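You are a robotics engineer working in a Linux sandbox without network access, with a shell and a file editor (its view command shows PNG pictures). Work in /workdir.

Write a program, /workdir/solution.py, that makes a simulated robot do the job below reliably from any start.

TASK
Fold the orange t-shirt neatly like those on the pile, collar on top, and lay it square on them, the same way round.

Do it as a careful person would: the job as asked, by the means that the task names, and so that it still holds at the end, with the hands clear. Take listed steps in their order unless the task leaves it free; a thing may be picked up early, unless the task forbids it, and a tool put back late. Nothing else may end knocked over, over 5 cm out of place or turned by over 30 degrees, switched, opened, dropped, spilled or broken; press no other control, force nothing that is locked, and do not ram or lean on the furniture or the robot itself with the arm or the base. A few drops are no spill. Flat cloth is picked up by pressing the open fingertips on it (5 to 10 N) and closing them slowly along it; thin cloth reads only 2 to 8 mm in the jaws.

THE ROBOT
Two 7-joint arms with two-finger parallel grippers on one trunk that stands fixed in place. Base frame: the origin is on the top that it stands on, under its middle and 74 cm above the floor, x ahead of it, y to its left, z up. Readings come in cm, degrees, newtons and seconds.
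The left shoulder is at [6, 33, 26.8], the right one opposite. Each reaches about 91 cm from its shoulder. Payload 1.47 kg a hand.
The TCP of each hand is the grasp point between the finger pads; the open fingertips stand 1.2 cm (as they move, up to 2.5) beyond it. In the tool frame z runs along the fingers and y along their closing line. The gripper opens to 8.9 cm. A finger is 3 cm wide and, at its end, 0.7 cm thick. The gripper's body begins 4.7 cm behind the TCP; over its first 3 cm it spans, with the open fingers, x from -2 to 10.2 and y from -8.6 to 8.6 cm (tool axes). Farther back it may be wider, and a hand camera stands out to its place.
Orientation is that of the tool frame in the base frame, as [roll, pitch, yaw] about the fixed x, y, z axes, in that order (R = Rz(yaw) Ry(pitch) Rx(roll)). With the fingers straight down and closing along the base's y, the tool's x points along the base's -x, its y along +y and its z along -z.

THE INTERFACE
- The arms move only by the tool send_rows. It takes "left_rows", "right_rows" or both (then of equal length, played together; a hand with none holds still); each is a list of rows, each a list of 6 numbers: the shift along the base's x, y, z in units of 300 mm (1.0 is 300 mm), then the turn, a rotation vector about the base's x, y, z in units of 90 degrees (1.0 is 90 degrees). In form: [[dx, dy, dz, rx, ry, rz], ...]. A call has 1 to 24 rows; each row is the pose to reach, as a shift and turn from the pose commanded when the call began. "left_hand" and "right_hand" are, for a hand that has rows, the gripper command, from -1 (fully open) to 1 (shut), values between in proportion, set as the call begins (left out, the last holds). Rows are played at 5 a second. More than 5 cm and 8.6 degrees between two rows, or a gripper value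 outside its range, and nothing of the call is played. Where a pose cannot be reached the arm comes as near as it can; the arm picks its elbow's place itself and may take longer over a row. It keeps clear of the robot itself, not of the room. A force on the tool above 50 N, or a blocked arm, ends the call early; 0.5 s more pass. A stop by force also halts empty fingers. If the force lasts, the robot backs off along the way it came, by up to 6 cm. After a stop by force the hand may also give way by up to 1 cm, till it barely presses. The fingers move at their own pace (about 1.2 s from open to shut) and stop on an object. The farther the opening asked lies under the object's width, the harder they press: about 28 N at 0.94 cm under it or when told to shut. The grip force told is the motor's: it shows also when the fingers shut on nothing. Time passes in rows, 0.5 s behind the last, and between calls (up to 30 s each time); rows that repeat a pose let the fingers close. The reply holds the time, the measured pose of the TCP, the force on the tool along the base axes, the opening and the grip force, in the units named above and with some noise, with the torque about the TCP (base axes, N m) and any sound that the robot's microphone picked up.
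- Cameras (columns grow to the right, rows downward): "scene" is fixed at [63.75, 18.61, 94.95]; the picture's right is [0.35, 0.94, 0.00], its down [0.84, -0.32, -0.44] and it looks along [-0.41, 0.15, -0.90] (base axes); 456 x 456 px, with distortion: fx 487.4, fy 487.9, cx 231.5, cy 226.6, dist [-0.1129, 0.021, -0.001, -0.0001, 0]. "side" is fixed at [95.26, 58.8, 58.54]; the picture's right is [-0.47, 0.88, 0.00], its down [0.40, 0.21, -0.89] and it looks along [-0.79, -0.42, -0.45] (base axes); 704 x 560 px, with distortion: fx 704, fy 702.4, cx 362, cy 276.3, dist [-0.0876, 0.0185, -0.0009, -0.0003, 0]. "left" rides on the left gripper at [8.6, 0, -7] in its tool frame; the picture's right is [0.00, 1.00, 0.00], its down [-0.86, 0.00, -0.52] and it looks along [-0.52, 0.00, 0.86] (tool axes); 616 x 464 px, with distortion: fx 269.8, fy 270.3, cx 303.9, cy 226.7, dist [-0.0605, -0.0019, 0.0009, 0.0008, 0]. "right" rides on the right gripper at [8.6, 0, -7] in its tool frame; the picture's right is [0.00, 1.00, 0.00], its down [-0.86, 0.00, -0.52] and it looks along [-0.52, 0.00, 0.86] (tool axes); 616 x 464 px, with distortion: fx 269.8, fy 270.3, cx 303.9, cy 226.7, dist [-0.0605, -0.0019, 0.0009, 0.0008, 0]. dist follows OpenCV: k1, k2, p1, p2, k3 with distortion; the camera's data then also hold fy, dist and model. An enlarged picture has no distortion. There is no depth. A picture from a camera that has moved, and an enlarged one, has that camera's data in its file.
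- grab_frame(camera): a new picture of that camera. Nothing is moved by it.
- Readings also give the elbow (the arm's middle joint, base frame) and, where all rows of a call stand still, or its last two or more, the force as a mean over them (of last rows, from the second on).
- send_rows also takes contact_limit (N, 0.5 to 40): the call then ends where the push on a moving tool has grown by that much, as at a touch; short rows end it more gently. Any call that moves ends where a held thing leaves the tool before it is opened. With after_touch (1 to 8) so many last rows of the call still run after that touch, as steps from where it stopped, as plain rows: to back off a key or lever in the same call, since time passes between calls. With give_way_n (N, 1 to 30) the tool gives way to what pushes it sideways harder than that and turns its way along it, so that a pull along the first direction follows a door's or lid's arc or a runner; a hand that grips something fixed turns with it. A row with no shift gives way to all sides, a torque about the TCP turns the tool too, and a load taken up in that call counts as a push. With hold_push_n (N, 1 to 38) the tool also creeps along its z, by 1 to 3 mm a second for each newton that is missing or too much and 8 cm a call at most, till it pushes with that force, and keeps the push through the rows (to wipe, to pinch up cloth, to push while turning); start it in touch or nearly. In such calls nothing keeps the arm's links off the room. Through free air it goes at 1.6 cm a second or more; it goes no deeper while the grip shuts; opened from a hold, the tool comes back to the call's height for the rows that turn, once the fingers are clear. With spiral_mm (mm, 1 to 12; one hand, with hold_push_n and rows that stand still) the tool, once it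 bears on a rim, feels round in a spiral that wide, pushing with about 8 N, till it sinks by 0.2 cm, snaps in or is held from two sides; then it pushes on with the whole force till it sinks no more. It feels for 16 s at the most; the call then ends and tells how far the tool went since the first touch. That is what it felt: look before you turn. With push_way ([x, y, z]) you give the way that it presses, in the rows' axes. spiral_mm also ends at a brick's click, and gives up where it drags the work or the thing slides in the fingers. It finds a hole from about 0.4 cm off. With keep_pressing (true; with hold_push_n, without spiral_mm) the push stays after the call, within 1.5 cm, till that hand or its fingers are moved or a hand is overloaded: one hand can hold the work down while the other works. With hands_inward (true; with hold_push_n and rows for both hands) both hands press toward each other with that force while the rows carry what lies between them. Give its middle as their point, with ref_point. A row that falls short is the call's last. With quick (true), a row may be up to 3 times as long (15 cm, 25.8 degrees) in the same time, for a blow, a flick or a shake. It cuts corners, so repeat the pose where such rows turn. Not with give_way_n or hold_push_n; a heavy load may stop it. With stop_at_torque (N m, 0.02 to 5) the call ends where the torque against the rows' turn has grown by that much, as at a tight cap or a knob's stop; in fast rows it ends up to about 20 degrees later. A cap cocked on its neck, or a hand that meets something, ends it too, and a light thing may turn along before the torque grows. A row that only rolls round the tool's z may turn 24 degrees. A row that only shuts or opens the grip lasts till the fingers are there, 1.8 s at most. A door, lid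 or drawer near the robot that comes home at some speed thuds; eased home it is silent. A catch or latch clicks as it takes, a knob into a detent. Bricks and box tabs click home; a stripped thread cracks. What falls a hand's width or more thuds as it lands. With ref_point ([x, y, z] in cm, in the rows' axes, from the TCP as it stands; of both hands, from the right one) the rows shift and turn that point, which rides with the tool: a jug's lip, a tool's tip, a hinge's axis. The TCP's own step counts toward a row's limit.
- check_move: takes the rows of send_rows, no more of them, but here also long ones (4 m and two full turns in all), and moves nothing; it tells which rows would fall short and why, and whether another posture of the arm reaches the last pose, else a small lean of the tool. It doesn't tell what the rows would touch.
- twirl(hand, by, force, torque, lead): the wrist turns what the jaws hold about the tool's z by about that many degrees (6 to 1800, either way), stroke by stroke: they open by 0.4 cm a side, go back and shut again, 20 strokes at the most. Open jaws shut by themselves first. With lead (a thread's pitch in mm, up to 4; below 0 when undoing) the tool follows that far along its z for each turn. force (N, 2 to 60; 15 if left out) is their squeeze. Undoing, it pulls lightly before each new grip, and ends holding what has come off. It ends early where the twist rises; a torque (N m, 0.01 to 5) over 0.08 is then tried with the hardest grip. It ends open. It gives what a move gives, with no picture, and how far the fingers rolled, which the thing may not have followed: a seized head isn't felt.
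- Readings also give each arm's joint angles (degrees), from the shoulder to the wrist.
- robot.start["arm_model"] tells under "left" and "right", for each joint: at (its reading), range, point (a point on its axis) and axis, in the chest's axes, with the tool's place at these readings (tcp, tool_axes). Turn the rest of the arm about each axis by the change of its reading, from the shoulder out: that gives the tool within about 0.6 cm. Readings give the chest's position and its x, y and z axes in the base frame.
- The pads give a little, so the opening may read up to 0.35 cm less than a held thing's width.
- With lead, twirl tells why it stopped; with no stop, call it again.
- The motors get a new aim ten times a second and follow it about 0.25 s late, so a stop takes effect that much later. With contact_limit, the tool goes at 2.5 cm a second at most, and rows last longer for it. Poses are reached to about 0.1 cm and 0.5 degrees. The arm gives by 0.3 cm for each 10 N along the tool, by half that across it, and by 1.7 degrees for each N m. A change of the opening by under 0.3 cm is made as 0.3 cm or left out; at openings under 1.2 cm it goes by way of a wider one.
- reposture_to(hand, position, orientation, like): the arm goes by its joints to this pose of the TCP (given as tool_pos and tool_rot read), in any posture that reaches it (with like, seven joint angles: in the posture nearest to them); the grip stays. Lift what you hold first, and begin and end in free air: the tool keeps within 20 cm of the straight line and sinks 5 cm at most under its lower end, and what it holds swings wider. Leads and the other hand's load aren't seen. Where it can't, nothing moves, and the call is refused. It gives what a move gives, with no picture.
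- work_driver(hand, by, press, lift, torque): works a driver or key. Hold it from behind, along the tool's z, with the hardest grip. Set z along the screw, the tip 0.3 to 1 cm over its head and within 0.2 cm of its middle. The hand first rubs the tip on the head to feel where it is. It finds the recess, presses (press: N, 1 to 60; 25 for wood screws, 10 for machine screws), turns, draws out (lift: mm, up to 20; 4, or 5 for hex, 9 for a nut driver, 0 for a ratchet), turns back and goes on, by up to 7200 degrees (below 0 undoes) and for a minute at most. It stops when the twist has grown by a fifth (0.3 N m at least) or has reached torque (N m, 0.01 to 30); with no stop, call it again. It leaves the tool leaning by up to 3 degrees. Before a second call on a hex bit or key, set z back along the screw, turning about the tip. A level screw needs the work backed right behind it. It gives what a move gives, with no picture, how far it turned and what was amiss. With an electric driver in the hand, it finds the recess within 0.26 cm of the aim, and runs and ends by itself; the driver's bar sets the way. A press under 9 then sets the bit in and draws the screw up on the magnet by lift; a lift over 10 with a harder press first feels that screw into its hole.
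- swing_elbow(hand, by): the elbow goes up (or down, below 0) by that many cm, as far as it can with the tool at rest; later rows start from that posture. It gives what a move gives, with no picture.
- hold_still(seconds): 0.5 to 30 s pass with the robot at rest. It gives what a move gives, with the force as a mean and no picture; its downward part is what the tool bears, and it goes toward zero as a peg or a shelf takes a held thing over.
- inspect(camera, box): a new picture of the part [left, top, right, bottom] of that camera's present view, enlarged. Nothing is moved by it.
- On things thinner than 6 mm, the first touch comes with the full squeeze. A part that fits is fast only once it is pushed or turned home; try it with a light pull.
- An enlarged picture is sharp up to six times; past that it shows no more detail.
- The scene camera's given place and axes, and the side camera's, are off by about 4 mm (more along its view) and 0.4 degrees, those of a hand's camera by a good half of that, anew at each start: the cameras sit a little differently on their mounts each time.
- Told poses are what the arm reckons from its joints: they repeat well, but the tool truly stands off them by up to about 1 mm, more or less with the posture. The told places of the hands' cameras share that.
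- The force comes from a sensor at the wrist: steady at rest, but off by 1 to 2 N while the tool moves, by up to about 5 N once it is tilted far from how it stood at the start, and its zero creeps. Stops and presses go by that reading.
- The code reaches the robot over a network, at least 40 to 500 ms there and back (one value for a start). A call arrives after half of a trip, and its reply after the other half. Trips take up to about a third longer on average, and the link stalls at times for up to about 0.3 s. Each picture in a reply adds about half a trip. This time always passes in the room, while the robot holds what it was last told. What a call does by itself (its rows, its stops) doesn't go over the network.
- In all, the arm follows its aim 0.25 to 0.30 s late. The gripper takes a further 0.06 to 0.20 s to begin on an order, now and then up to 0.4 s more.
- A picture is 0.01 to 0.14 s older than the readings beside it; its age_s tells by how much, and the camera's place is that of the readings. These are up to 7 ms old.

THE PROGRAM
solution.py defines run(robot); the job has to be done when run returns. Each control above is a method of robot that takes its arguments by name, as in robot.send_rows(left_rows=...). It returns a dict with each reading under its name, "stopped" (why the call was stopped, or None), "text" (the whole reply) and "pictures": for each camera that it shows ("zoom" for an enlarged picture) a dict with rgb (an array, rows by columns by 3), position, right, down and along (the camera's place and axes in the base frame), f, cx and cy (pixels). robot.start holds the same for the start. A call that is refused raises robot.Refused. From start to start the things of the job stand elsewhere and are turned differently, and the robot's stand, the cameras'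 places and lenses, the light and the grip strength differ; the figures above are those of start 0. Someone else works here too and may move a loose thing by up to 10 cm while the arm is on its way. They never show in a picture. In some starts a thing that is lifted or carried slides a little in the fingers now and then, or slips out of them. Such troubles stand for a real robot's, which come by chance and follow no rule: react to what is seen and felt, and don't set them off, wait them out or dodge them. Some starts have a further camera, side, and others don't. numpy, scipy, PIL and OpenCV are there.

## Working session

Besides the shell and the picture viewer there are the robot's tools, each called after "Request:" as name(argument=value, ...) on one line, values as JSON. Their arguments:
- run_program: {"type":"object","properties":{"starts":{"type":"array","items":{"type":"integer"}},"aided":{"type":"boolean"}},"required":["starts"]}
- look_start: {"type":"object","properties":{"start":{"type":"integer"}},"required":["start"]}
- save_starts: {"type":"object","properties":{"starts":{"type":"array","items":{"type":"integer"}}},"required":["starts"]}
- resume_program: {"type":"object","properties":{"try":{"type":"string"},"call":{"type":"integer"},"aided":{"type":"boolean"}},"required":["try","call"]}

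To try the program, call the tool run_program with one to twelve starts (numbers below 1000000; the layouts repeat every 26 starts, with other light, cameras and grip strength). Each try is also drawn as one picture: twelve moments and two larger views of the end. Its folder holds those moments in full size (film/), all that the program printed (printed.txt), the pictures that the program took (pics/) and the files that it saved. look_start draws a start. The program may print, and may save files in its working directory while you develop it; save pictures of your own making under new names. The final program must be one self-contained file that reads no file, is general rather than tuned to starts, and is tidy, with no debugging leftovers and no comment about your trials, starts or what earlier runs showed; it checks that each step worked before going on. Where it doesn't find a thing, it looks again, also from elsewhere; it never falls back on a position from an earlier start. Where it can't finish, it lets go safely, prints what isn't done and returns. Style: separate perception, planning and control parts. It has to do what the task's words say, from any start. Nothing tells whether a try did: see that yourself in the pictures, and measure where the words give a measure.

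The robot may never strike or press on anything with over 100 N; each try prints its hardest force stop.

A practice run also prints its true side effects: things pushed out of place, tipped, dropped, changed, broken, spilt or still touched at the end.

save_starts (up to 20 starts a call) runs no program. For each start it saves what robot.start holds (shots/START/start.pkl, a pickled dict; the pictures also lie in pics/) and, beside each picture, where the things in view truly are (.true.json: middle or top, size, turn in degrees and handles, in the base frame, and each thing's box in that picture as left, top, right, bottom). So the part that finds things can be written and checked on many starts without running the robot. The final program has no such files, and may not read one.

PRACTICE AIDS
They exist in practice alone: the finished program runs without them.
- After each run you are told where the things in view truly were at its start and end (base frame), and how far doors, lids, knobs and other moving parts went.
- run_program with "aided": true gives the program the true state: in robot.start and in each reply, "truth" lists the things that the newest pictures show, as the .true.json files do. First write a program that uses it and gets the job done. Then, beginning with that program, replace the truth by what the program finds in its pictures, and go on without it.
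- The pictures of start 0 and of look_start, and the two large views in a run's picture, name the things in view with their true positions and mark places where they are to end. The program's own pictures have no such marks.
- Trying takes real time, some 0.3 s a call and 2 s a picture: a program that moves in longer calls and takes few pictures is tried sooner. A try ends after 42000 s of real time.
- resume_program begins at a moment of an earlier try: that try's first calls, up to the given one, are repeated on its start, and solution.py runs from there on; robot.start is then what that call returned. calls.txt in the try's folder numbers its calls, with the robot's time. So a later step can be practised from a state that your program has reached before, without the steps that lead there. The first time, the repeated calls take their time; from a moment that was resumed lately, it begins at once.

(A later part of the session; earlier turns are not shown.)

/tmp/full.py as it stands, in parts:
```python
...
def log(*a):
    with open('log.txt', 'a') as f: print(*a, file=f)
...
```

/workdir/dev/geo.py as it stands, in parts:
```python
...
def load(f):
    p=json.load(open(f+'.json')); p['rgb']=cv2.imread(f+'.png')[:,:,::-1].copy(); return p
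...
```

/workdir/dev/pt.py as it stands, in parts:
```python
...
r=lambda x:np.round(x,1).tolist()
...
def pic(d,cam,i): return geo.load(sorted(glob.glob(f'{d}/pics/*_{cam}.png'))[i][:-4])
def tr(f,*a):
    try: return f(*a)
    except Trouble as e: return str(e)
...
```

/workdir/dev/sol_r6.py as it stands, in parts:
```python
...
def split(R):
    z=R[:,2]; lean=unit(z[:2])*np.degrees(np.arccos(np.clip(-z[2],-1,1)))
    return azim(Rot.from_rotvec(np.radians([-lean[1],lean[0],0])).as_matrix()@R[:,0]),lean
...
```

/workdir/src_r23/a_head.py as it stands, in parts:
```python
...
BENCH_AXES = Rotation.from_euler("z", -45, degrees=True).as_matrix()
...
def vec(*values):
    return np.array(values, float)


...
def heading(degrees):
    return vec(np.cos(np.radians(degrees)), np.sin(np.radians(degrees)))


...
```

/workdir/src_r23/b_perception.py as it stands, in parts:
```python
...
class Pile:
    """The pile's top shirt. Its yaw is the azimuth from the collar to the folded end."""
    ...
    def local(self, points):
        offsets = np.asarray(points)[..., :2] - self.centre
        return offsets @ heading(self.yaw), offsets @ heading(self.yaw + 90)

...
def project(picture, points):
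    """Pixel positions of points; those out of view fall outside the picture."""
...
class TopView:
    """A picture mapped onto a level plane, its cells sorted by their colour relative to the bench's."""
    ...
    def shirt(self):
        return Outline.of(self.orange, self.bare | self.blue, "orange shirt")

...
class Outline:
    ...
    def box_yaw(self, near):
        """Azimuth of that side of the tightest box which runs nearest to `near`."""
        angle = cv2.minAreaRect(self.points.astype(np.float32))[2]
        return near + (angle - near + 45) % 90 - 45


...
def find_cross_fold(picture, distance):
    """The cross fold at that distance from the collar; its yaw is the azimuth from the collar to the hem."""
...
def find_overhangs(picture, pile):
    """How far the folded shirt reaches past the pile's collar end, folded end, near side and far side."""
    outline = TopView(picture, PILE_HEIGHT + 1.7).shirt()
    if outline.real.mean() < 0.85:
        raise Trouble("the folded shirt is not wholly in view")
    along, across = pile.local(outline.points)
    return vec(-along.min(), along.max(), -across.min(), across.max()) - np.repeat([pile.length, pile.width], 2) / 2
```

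View /workdir/out/a.png

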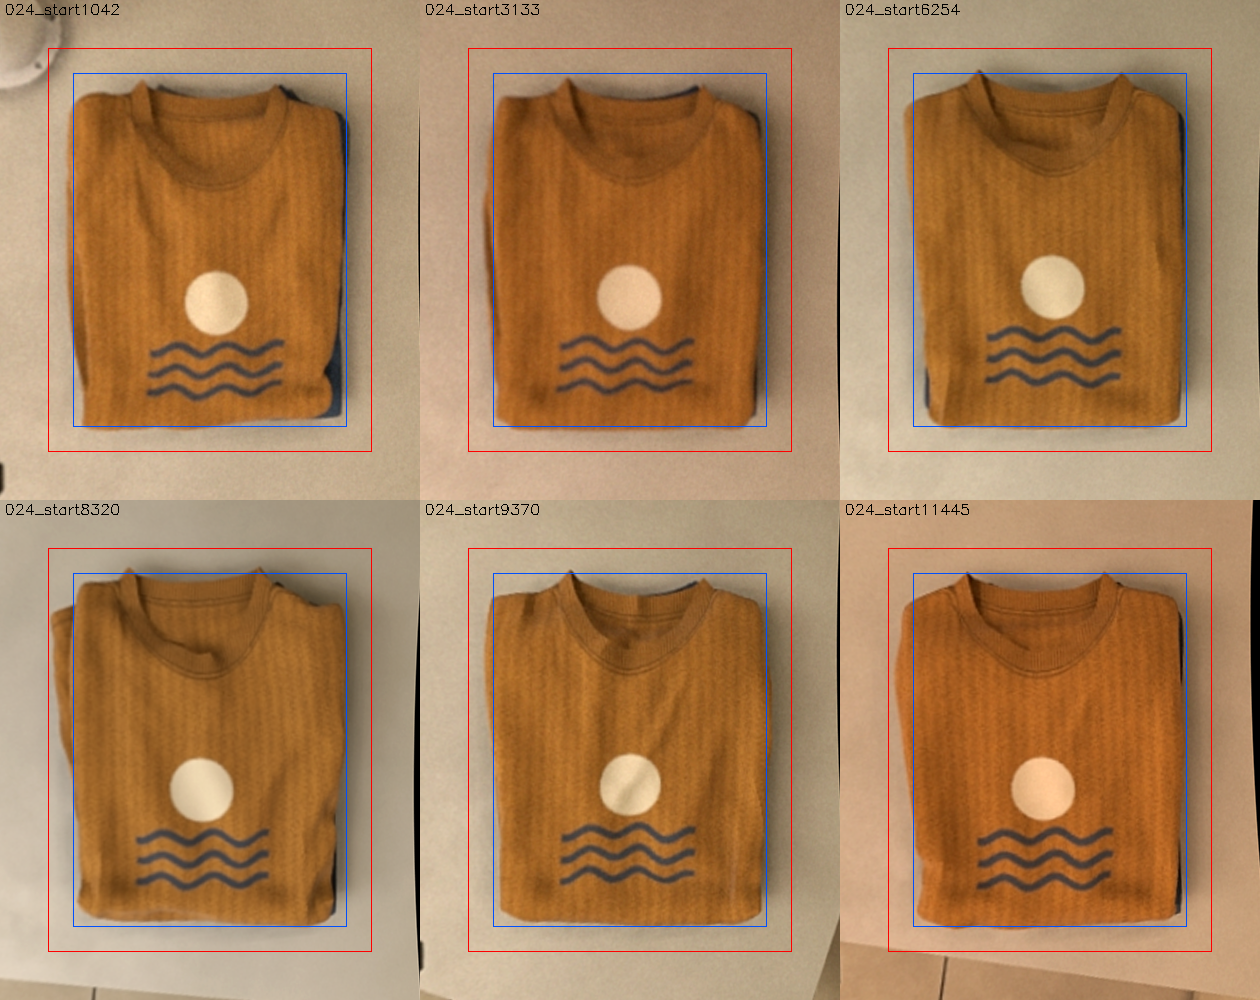

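```bash
cd /workdir && cat dev/strip.py; cat dev/regress.py | head -60; cat runs/024_start8320/calls.txt | cut -c1-140 | tail -40; ls runs/024_start8320/pics
```

```text
# both hand pictures of the strip, mapped on the bench: strip.py round starts...
import sys,re; sys.path.insert(0,'dev')
from pt import *
def ortho(p,u0,u1,v0,v1,S,z):
    u,v=np.meshgrid(np.arange(u0,u1,1/S),np.arange(v0,v1,1/S),indexing='ij'); c,r_=project(p,np.stack([u,v,u*0+z],-1))
    return cv2.remap(p['rgb'],c,r_,cv2.INTER_LINEAR)[:,:,::-1].copy()
I=[]
for k in sys.argv[2:]:
    d=f'runs/{sys.argv[1]}_start{k}'; L=[l for l in open(d+'/log.txt')]; i=[n for n,l in enumerate(L) if 'find_cross_fold' in l][0]
    nl=sum('look left' in l for l in L[:i]); nr=sum('look right' in l for l in L[:i]); S=8
    a=ortho(pic(d,'right',nr),0,40,0,42,S,1); b=ortho(pic(d,'left',nl),0,40,42,60,S,1.5); c=ortho(pic(d,'left',nl),0,40,60,80,S,4.5); im=np.hstack([a,b,c])
    im=np.clip(im.astype(float)*215/np.percentile(im[...,2],97),0,255).astype(np.uint8)
    m=re.search(r'own (\[\[.*\]\]) neck (\[[^\]]*\])',L[i-1])
    if m:
        for q in eval(m[1])+[eval(m[2])]: cv2.circle(im,(int(q[1]*S),int(q[0]*S)),4,(0,255,0),1)
    for u in(5,10,30,35): cv2.line(im,(0,u*S),(640,u*S),(255,80,0),1)
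    cv2.putText(im,k,(4,14),0,.5,(0,0,0),1); I.append(im)
while len(I)%2: I.append(I[0]*0)
cv2.imwrite('out/a.png',np.vstack([np.hstack(I[i:i+2]) for i in range(0,len(I),2)]))
# all finders on the pictures they got in earlier runs, against what they gave then
import sys; sys.path.insert(0,'dev')
from pt import *
N=lambda s:np.array([float(x) for x in re.findall(r'-?\d+\.?\d*',s)])
for d in sorted(sum([glob.glob(f'runs/{a}_*') for a in sys.argv[1:]],[])):
    L=open(d+'/log.txt').read().split('\n'); n={'left':0,'right':0}; P=None; side=None; out=[]
    for l in L:
        if l.startswith('   look'): cam=l.split()[1]; n[cam]+=1
        m=re.match(r'   > (find_\w+|track_pile) (.*)',l)
        if not m or 'FAILED' in l: continue
        p=pic(d,cam,n[cam]); f=m[1]; old=N(m[2])
        try:
            if f=='find_pile': P=x=find_pile(p); new=[*x.centre,x.yaw,x.width,x.length]; size=r([x.width,x.length])
            elif f=='track_pile': P=x=track_pile(p,P); new=[*x.centre,x.yaw,x.width,x.length]
            elif f=='find_heap': x=find_heap(p); side=x.side; new=[*x.middle,*x.tip,x.side]
            elif f=='find_loose_sleeve' and side is not None:
                x=find_loose_sleeve(p,side if abs(old[2]-side)>25 and old[2]>20 else -40); new=[*x.point,x.ridge]
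            elif f=='find_trailing_sleeve': x=find_trailing_sleeve(p); new=[*x.point,x.ridge]
            elif f=='find_hem': x=find_hem(p,10.6); new=[*x.point,x.ridge]
            elif f=='find_shoulder': x=find_shoulder(p,7.8,vec(35,15)); new=[*x.point,x.ridge]
            elif f=='find_cross_fold': x=find_cross_fold(p,P.length+.2); new=[*x.middle,x.yaw,x.width]
            elif f=='find_overhangs' and 'over' not in ' '.join(out): new=find_overhangs(p,P)
            else: continue
            out.append(f"{f.split('_')[1][:5]} {np.abs(np.array(new)-old[:len(new)])[:2].max():.1f}/{np.abs(np.array(new)-old[:len(new)])[2:].max():.1f}")
        except Trouble as e: out.append(f'{f} FAIL {e}')
        except Exception as e: out.append(f'{f} ERR {e}')
    print(d[5:],size,' '.join(out))
13 16.4 s send_rows
14 16.6 s grab_frame
15 18.1 s send_rows
16 25.1 s send_rows
17 28.5 s send_rows
18 28.5 s grab_frame
19 30.2 s send_rows
20 33.2 s send_rows
21 38.8 s send_rows
22 40.0 s send_rows
23 43.4 s send_rows
24 43.4 s grab_frame
25 44.9 s send_rows
26 48.5 s send_rows
27 54.0 s send_rows
28 57.0 s send_rows
29 60.0 s send_rows
30 60.0 s grab_frame
31 61.5 s send_rows
32 64.9 s send_rows
33 70.7 s send_rows
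34 74.9 s send_rows
35 77.5 s send_rows
36 77.6 s grab_frame
37 80.1 s send_rows
38 80.9 s send_rows
39 84.5 s send_rows
40 86.0 s send_rows
41 89.0 s send_rows
42 92.6 s send_rows
43 92.8 s grab_frame
44 97.1 s send_rows
45 100.5 s send_rows
46 102.0 s send_rows
47 102.1 s grab_frame
48 104.6 s send_rows
49 107.0 s send_rows
50 110.7 s send_rows
51 112.0 s send_rows
52 112.0 s grab_frame
000_left.json
000_left.png
000_right.json
000_right.png
000_scene.json
000_scene.png
000_side.json
000_side.png
003_left.json
003_left.png
005_left.json
005_left.png
012_left.json
012_left.png
014_left.json
014_left.png
016_left.json
016_left.png
022_right.json
022_right.png
030_left.json
030_left.png
039_right.json
039_right.png
047_right.json
047_right.png
056_left.json
056_left.png
061_left.json
061_left.png
067_left.json
067_left.png
```

View /workdir/runs/024_start8320/film.png

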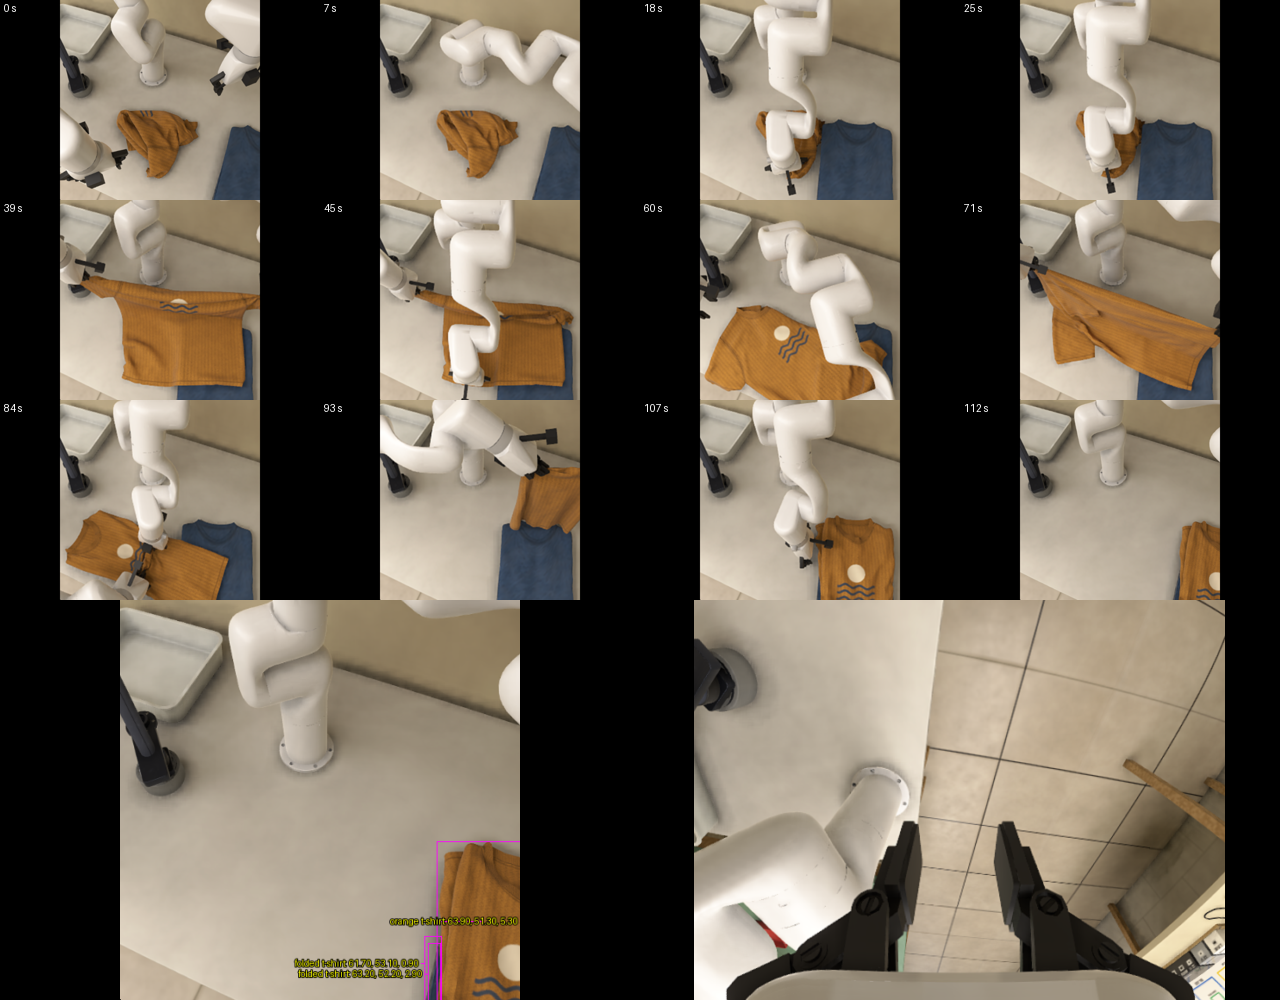

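```bash
cd /workdir && cat > dev/strip2.py <<'EOF'
# last right picture (the strip) mapped on the bench: strip2.py dirs...
import sys,re; sys.path.insert(0,'dev')
from pt import *
def ortho(p,u0,u1,v0,v1,S,z):
    u,v=np.meshgrid(np.arange(u0,u1,1/S),np.arange(v0,v1,1/S),indexing='ij'); c,r_=project(p,np.stack([u,v,u*0+z],-1))
    return cv2.remap(p['rgb'],c,r_,cv2.INTER_LINEAR)[:,:,::-1].copy()
I=[]
for k in sys.argv[2:]:
    d=f'runs/{sys.argv[1]}_start{k}'; S=8; p=pic(d,'right',-1)
    a=ortho(p,0,40,0,52,S,1); c=ortho(p,0,40,52,80,S,4.5); im=np.hstack([a,c])
    im=np.clip(im.astype(float)*215/np.percentile(im[...,2],97),0,255).astype(np.uint8)
    f=find_cross_fold(p,35.4); print(k,r(f.middle),r(f.yaw),r(f.width))
    for u in(5,10,30,35): cv2.line(im,(0,u*S),(640,u*S),(255,80,0),1)
    cv2.putText(im,k,(4,14),0,.5,(0,0,0),1); I.append(im)
while len(I)%2: I.append(I[0]*0)
cv2.imwrite('out/a.png',np.vstack([np.hstack(I[i:i+2]) for i in range(0,len(I),2)]))
EOF
python3 dev/strip2.py 024 1042 3133 6254 8320 9370 11445
python3 - <<'EOF'
import glob,cv2,numpy as np
I=[]
for k in (1042,3133,6254,8320,9370,11445):
    fs=sorted(glob.glob(f'/workdir/runs/024_start{k}/pics/*.png'))
    i=max(n for n,f in enumerate(fs) if 'right' in f)
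    im=cv2.imread(fs[i+1]); cv2.putText(im,str(k),(4,14),0,.5,(0,0,0),1); I.append(cv2.resize(im,(500,377)))
cv2.imwrite('/workdir/out/b.png',np.vstack([np.hstack(I[:3]),np.hstack(I[3:])]))
EOF
```

```text
1042 [17.6, 41.4] 92.0 24.8
3133 [19.2, 41.3] 91.4 25.5
6254 [18.9, 41.8] 90.0 24.8
8320 [19.1, 41.3] 89.8 24.8
9370 [18.9, 42.0] 89.6 25.7
11445 [18.1, 41.5] 90.1 25.8
```

View /workdir/out/a.png

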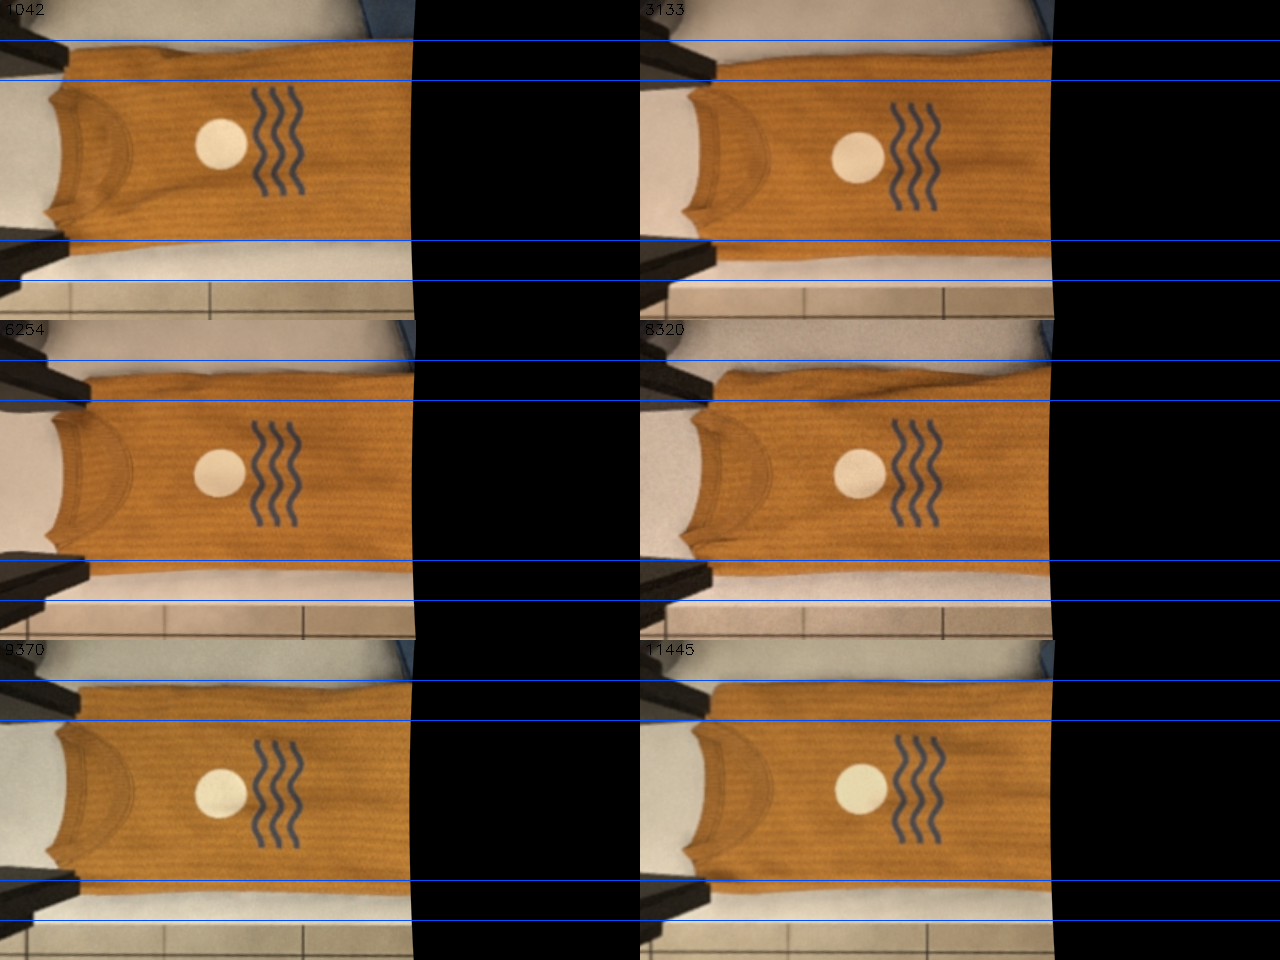

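View /workdir/out/b.png

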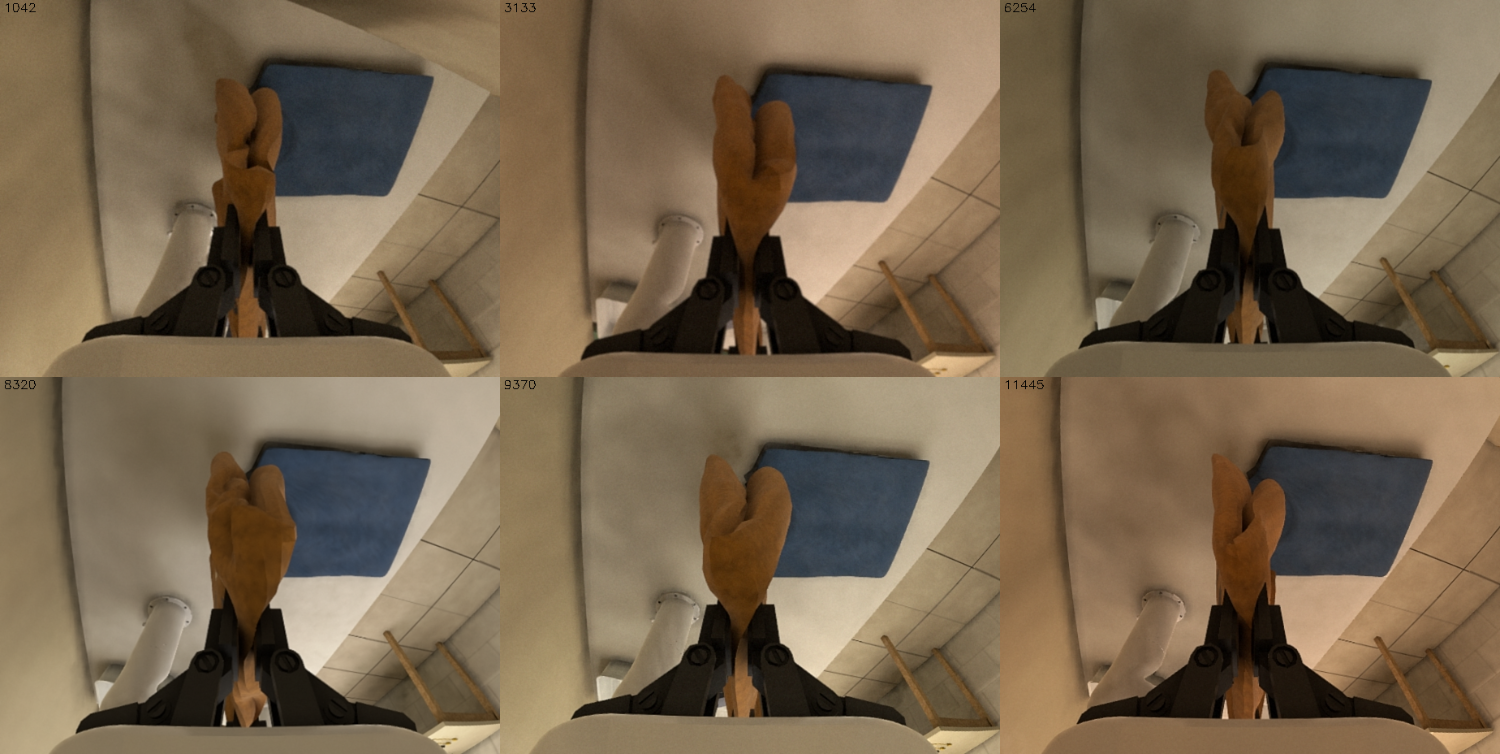

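```bash
cd /workdir && cat > dev/hems.py <<'EOF'
import sys,re; sys.path.insert(0,'dev')
from pt import *
for d in sorted(sum([glob.glob(f'runs/{a}_*') for a in sys.argv[1:]],[])):
    try:
        L=open(d+'/log.txt').read().split('\n')
        i=[n for n,l in enumerate(L) if 'find_cross_fold' in l][0]
        own=lambda l:eval(re.search(r'own (\[\[.*\]\]) neck',l)[1])
        s=[l for l in L[:i] if ' own ' in l][-1]; f=[float(x) for x in re.findall(r'-?\d+\.?\d*',L[i])]
        so=np.array(own(s))[:,:2]-f[:2]
        e=[l for l in L if ' own ' in l][-1]
        m=re.search(r'top \[([-\d.]+),([-\d.]+)\] (-?\d+)',e)
        if m: P=Pile(vec(float(m[1]),float(m[2])),float(m[3]),27.3,35.2)
        else:
            m=re.findall(r'PILE \[([-\d.]+), ?([-\d.]+)\] (-?[\d.]+)','\n'.join(L))[-1]; P=Pile(vec(float(m[0]),float(m[1])),float(m[2]),27.3,35.2)
        eo=np.array(P.local(np.array(own(e)))).T
        ov=tr(lambda:r(find_overhangs(pic(d,'left',-1),P)))
        st=np.stack([so@heading(f[2]),so@heading(f[2]+90)],1)
        print(f'{d[5:]:15s}','strip hems',r(st[:2]),'yaw',f[2],'w',f[3],' end hems',r(eo[:2]),ov)
    except Exception as ex: print(d,'ERR',ex)
EOF
python3 dev/hems.py 018 019 020 021 022 023
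python3 - <<'EOF'
import sys; sys.path.insert(0,'/workdir/dev')
import os; os.chdir('/workdir')
from pt import *
D={1042:([39.8,32.1,45],[[25.9,35.6],[35.1,45.4],[35.1,34.0],[37.5,39.9]]),3133:([55.9,53.5,61],[[42.5,54.1],[47.2,66.2],[53.9,61.9],[48.3,58.3]]),6254:([60,54.4,50],[[49.5,58.6],[53.3,66.7],[53.9,56.5],[53.7,62.4]]),8320:([63.2,52.2,50],[[43.7,52.4],[56.3,64.6],[57.7,56.6],[60.8,60.7]]),9370:([59.3,55.8,63],[[46.3,56.1],[51.3,69.5],[56.3,63.3],[51.2,59.5]]),11445:([58.1,42.6,53],[[45.7,44.9],[50.6,54.0],[53.2,48.7],[50.8,49.0]])}
for k,(p,o) in D.items():
    P=Pile((BENCH_AXES.T@vec(*p[:2],0))[:2],p[2]-45,27.3,35.2); o=np.array([(BENCH_AXES.T@vec(*q,0))[:2] for q in o]); print(k,r(np.array(P.local(o)).T))
EOF
```

```text
018_start12     strip hems [[28.8, 0.1], [22.4, -1.1]] yaw 92.8 w 25.9  end hems [[-10.1, 1.9], [-6.9, -2.9]] [1.9, 0.7, 0.8, 2.2]
018_start17     strip hems [[28.3, -3.5], [32.9, 6.9]] yaw 89.6 w 26.3  end hems [[-12.8, -6.5], [-15.1, 12.9]] [2.9, -0.5, 1.2, 3.0]
018_start20     strip hems [[30.6, -2.0], [32.4, 7.3]] yaw 90.4 w 25.5  end hems [[-13.0, -6.1], [-13.5, 11.9]] [1.5, -0.6, 1.7, 2.2]
018_start24     strip hems [[30.4, -3.3], [32.5, 3.0]] yaw 91.0 w 26.0  end hems [[-12.0, -5.8], [-13.0, 4.8]] [0.7, 1.0, 2.0, 1.5]
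018_start6      strip hems [[30.9, -4.3], [32.6, 4.9]] yaw 90.6 w 26.2  end hems [[-11.2, -8.4], [-13.3, 9.2]] [-0.5, 0.5, 0.8, 2.6]
019_start6      strip hems [[31.0, -4.3], [32.6, 4.9]] yaw 90.5 w 26.2  end hems [[-13.1, -6.0], [-13.8, 9.9]] [-0.2, 0.9, -0.8, 2.9]
020_start6      strip hems [[31.0, -4.3], [32.6, 4.9]] yaw 90.5 w 26.2  end hems [[-10.3, -4.2], [-13.7, 9.3]] [-0.3, 0.6, 0.6, 2.4]
runs/021_start12 ERR [Errno 2] No such file or directory: 'runs/021_start12/log.txt'
runs/021_start2 ERR [Errno 2] No such file or directory: 'runs/021_start2/log.txt'
runs/022_start10 ERR list index out of range
runs/022_start12 ERR list index out of range
runs/022_start14 ERR list index out of range
runs/022_start16 ERR list index out of range
runs/022_start17 ERR list index out of range
runs/022_start18 ERR list index out of range
runs/022_start2 ERR list index out of range
runs/022_start22 ERR list index out of range
runs/022_start23 ERR list index out of range
runs/022_start3 ERR list index out of range
023_start112    strip hems [[29.7, -5.4], [32.0, 10.5]] yaw 89.2 w 26.5  end hems [[-12.0, -6.0], [-14.8, 12.0]] [0.4, 0.6, 0.7, 1.5]
023_start1323   strip hems [[30.2, -4.1], [32.5, 5.3]] yaw 90.2 w 26.9  end hems [[-11.1, -5.8], [-12.2, 8.5]] [0.2, 1.0, 0.6, 2.5]
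023_start193    strip hems [[30.4, -4.1], [32.1, 4.7]] yaw 91.0 w 26.0  end hems [[-13.1, -9.0], [-13.3, 8.5]] [1.2, 0.4, 1.4, 1.8]
023_start2602   strip hems [[30.2, -3.2], [33.1, 4.3]] yaw 91.2 w 25.3  end hems [[-11.3, -5.6], [-12.4, 5.2]] [0.4, -0.4, 0.6, 1.0]
023_start301    strip hems [[30.6, -3.6], [32.3, 3.8]] yaw 91.1 w 25.8  end hems [[-13.9, -7.8], [-13.8, 6.2]] [0.3, 0.2, 1.7, 1.0]
023_start539    strip hems [[30.5, -4.0], [31.6, 4.8]] yaw 91.8 w 26.0  end hems [[-13.9, -7.2], [-14.0, 8.3]] [0.7, 0.1, 0.8, 1.7]
023_start7825   strip hems [[30.9, -2.1], [32.2, 3.4]] yaw 89.9 w 24.8  end hems [[-13.0, -6.7], [-11.4, 4.6]] [0.6, 0.2, 1.8, -0.3]
023_start827    strip hems [[31.1, -3.5], [33.2, 2.4]] yaw 92.0 w 24.8  end hems [[-11.5, -5.1], [-15.1, 7.8]] [1.3, -0.5, 0.3, 0.7]
1042 [[-12.3, -7.4], [-12.7, 6.1], [-4.7, -2.0], [-7.1, 3.9]]
3133 [[-12.0, -6.0], [-13.8, 6.9], [-5.8, 6.4], [-9.0, 0.5]]
6254 [[-10.7, -3.5], [-13.0, 5.1], [-6.0, -2.3], [-10.0, 2.1]]
8320 [[-15.1, -12.4], [-13.3, 5.1], [-7.0, -0.2], [-7.3, 5.0]]
9370 [[-11.7, -5.6], [-13.3, 8.6], [-6.1, 5.3], [-8.9, -0.4]]
11445 [[-11.3, -5.6], [-12.9, 4.6], [-7.6, 1.9], [-9.7, 0.7]]
```

```bash
cd /workdir && cat > dev/pre.py <<'EOF'
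# the folded shirt before and after the return push, each in the frame of its own box: pre.py round starts...
import sys; sys.path.insert(0,'dev')
from pt import *
def view(f,S=9,z=5.6):
    p=geo.load(f[:-4]); o=TopView(p,z).shirt(); yaw=o.box_yaw(0)
    a,c=o.points@heading(yaw),o.points@heading(yaw+90)
    ctr=heading(yaw)*(a.max()-17.9)+heading(yaw+90)*(c.max()-13.7)
    a,c=np.meshgrid(np.arange(-22,22,1/S),np.arange(-19,16,1/S),indexing='ij')
    pts=ctr+a[...,None]*heading(yaw)+c[...,None]*heading(yaw+90)
    col,row=project(p,np.concatenate([pts,np.full(a.shape+(1,),z)],-1)); im=cv2.remap(p['rgb'],col,row,cv2.INTER_CUBIC)
    im=np.clip(im.astype(float)*215/np.percentile(im[...,0],97),0,255).astype(np.uint8)[:,:,::-1].copy()
    cv2.rectangle(im,(int((19-13.65)*S),int((22-17.6)*S)),(int((19+13.65)*S),int((22+17.6)*S)),(255,80,0),1)
    cv2.putText(im,f.split('/')[1][9:]+' '+f[-12:-9],(4,14),0,.5,(0,0,0),1); return im
A=[];B=[]
for k in sys.argv[2:]:
    fs=sorted(glob.glob(f'runs/{sys.argv[1]}_start{k}/pics/*.png')); i=max(n for n,f in enumerate(fs) if 'right' in f)
    A.append(view(fs[i+2])); B.append(view(fs[-1]))
cv2.imwrite('out/a.png',np.vstack([np.hstack(A),np.hstack(B)]))
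EOF
python3 dev/pre.py 024 1042 3133 6254 8320 9370 11445
```

```text
(no output)
```

View /workdir/out/a.png

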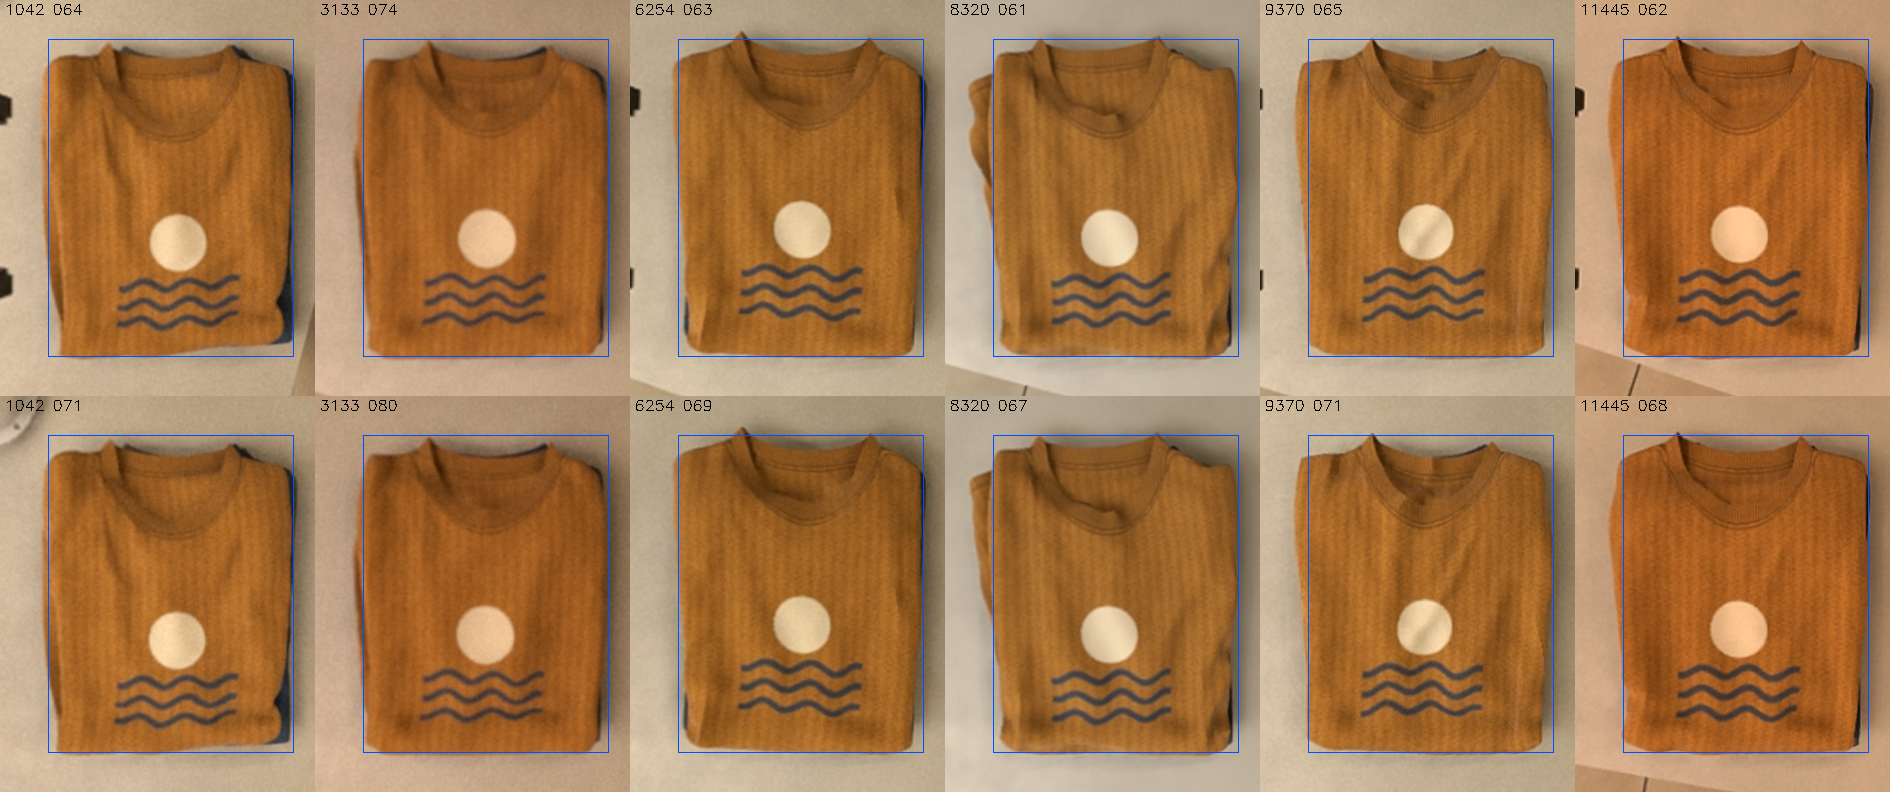

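```bash
cd /workdir && sed -i 's/^cv2.imwrite.*/cv2.imwrite("out\/a.png",np.vstack([np.hstack(A),np.hstack(B)]))/' dev/pre.py && cat > dev/last.py <<'EOF'
import sys; sys.path.insert(0,'dev')
src=open('dev/pre.py').read().split('A=[];B=[]')[0]; exec(src)
I=[]
for d in sorted(sum([glob.glob(f'runs/{a}_*') for a in sys.argv[1:]],[])):
    try: I.append(view(sorted(glob.glob(d+'/pics/*_left.png'))[-1],S=8))
    except Exception as e: print(d,e)
while len(I)%6: I.append(I[0]*0)
cv2.imwrite('out/a.png',np.vstack([np.hstack(I[i:i+6]) for i in range(0,len(I),6)]))
EOF
python3 dev/last.py 022 023; diff <(cat src_r23/*.py) <(cat src/*.py)
```

```text
641c641
< HEM_INSET, SHOULDER_OUTSET, STRIP_INSET = 10.6, 7.8, 5.7
---
> HEM_INSET, SHOULDER_OUTSET, STRIP_INSET = 10.6, 7.0, 5.7
644c644,645
< # The right hand takes the strip leaning as it must over the pile, so that it does not skew the cloth on the way.
---
> # The right hand takes the strip leaning as it must over the pile, so that it does not twist the cloth on the way.
> # Its pinch is thus unlike the left hand's, which the trims make up for.
645a647
> PINCH_YAW_TRIM, LAYING_YAW_TRIM, LAYING_SIDE_TRIM = -0.6, 2.0, -0.45
835c837
<         rise = 0.7 * self.pile.surface(vec(15, 70))
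---
>         rise = 0.45 * self.pile.surface(vec(15, 70))
855c857
<         yaw, reach = fold.yaw + 90, fold.width / 2 - STRIP_INSET
---
>         yaw, reach = fold.yaw + 90 + PINCH_YAW_TRIM, fold.width / 2 - STRIP_INSET
876c878
<         shift = (middle - fold.middle) @ left_of(along) - 0.45
---
>         shift = (middle - fold.middle) @ left_of(along) + LAYING_SIDE_TRIM
884c886
<             poses = both(self.pile.point(station, shift), PILE_HEIGHT + height, self.pile.yaw)
---
>             poses = both(self.pile.point(station, shift), PILE_HEIGHT + height, self.pile.yaw + LAYING_YAW_TRIM)
```

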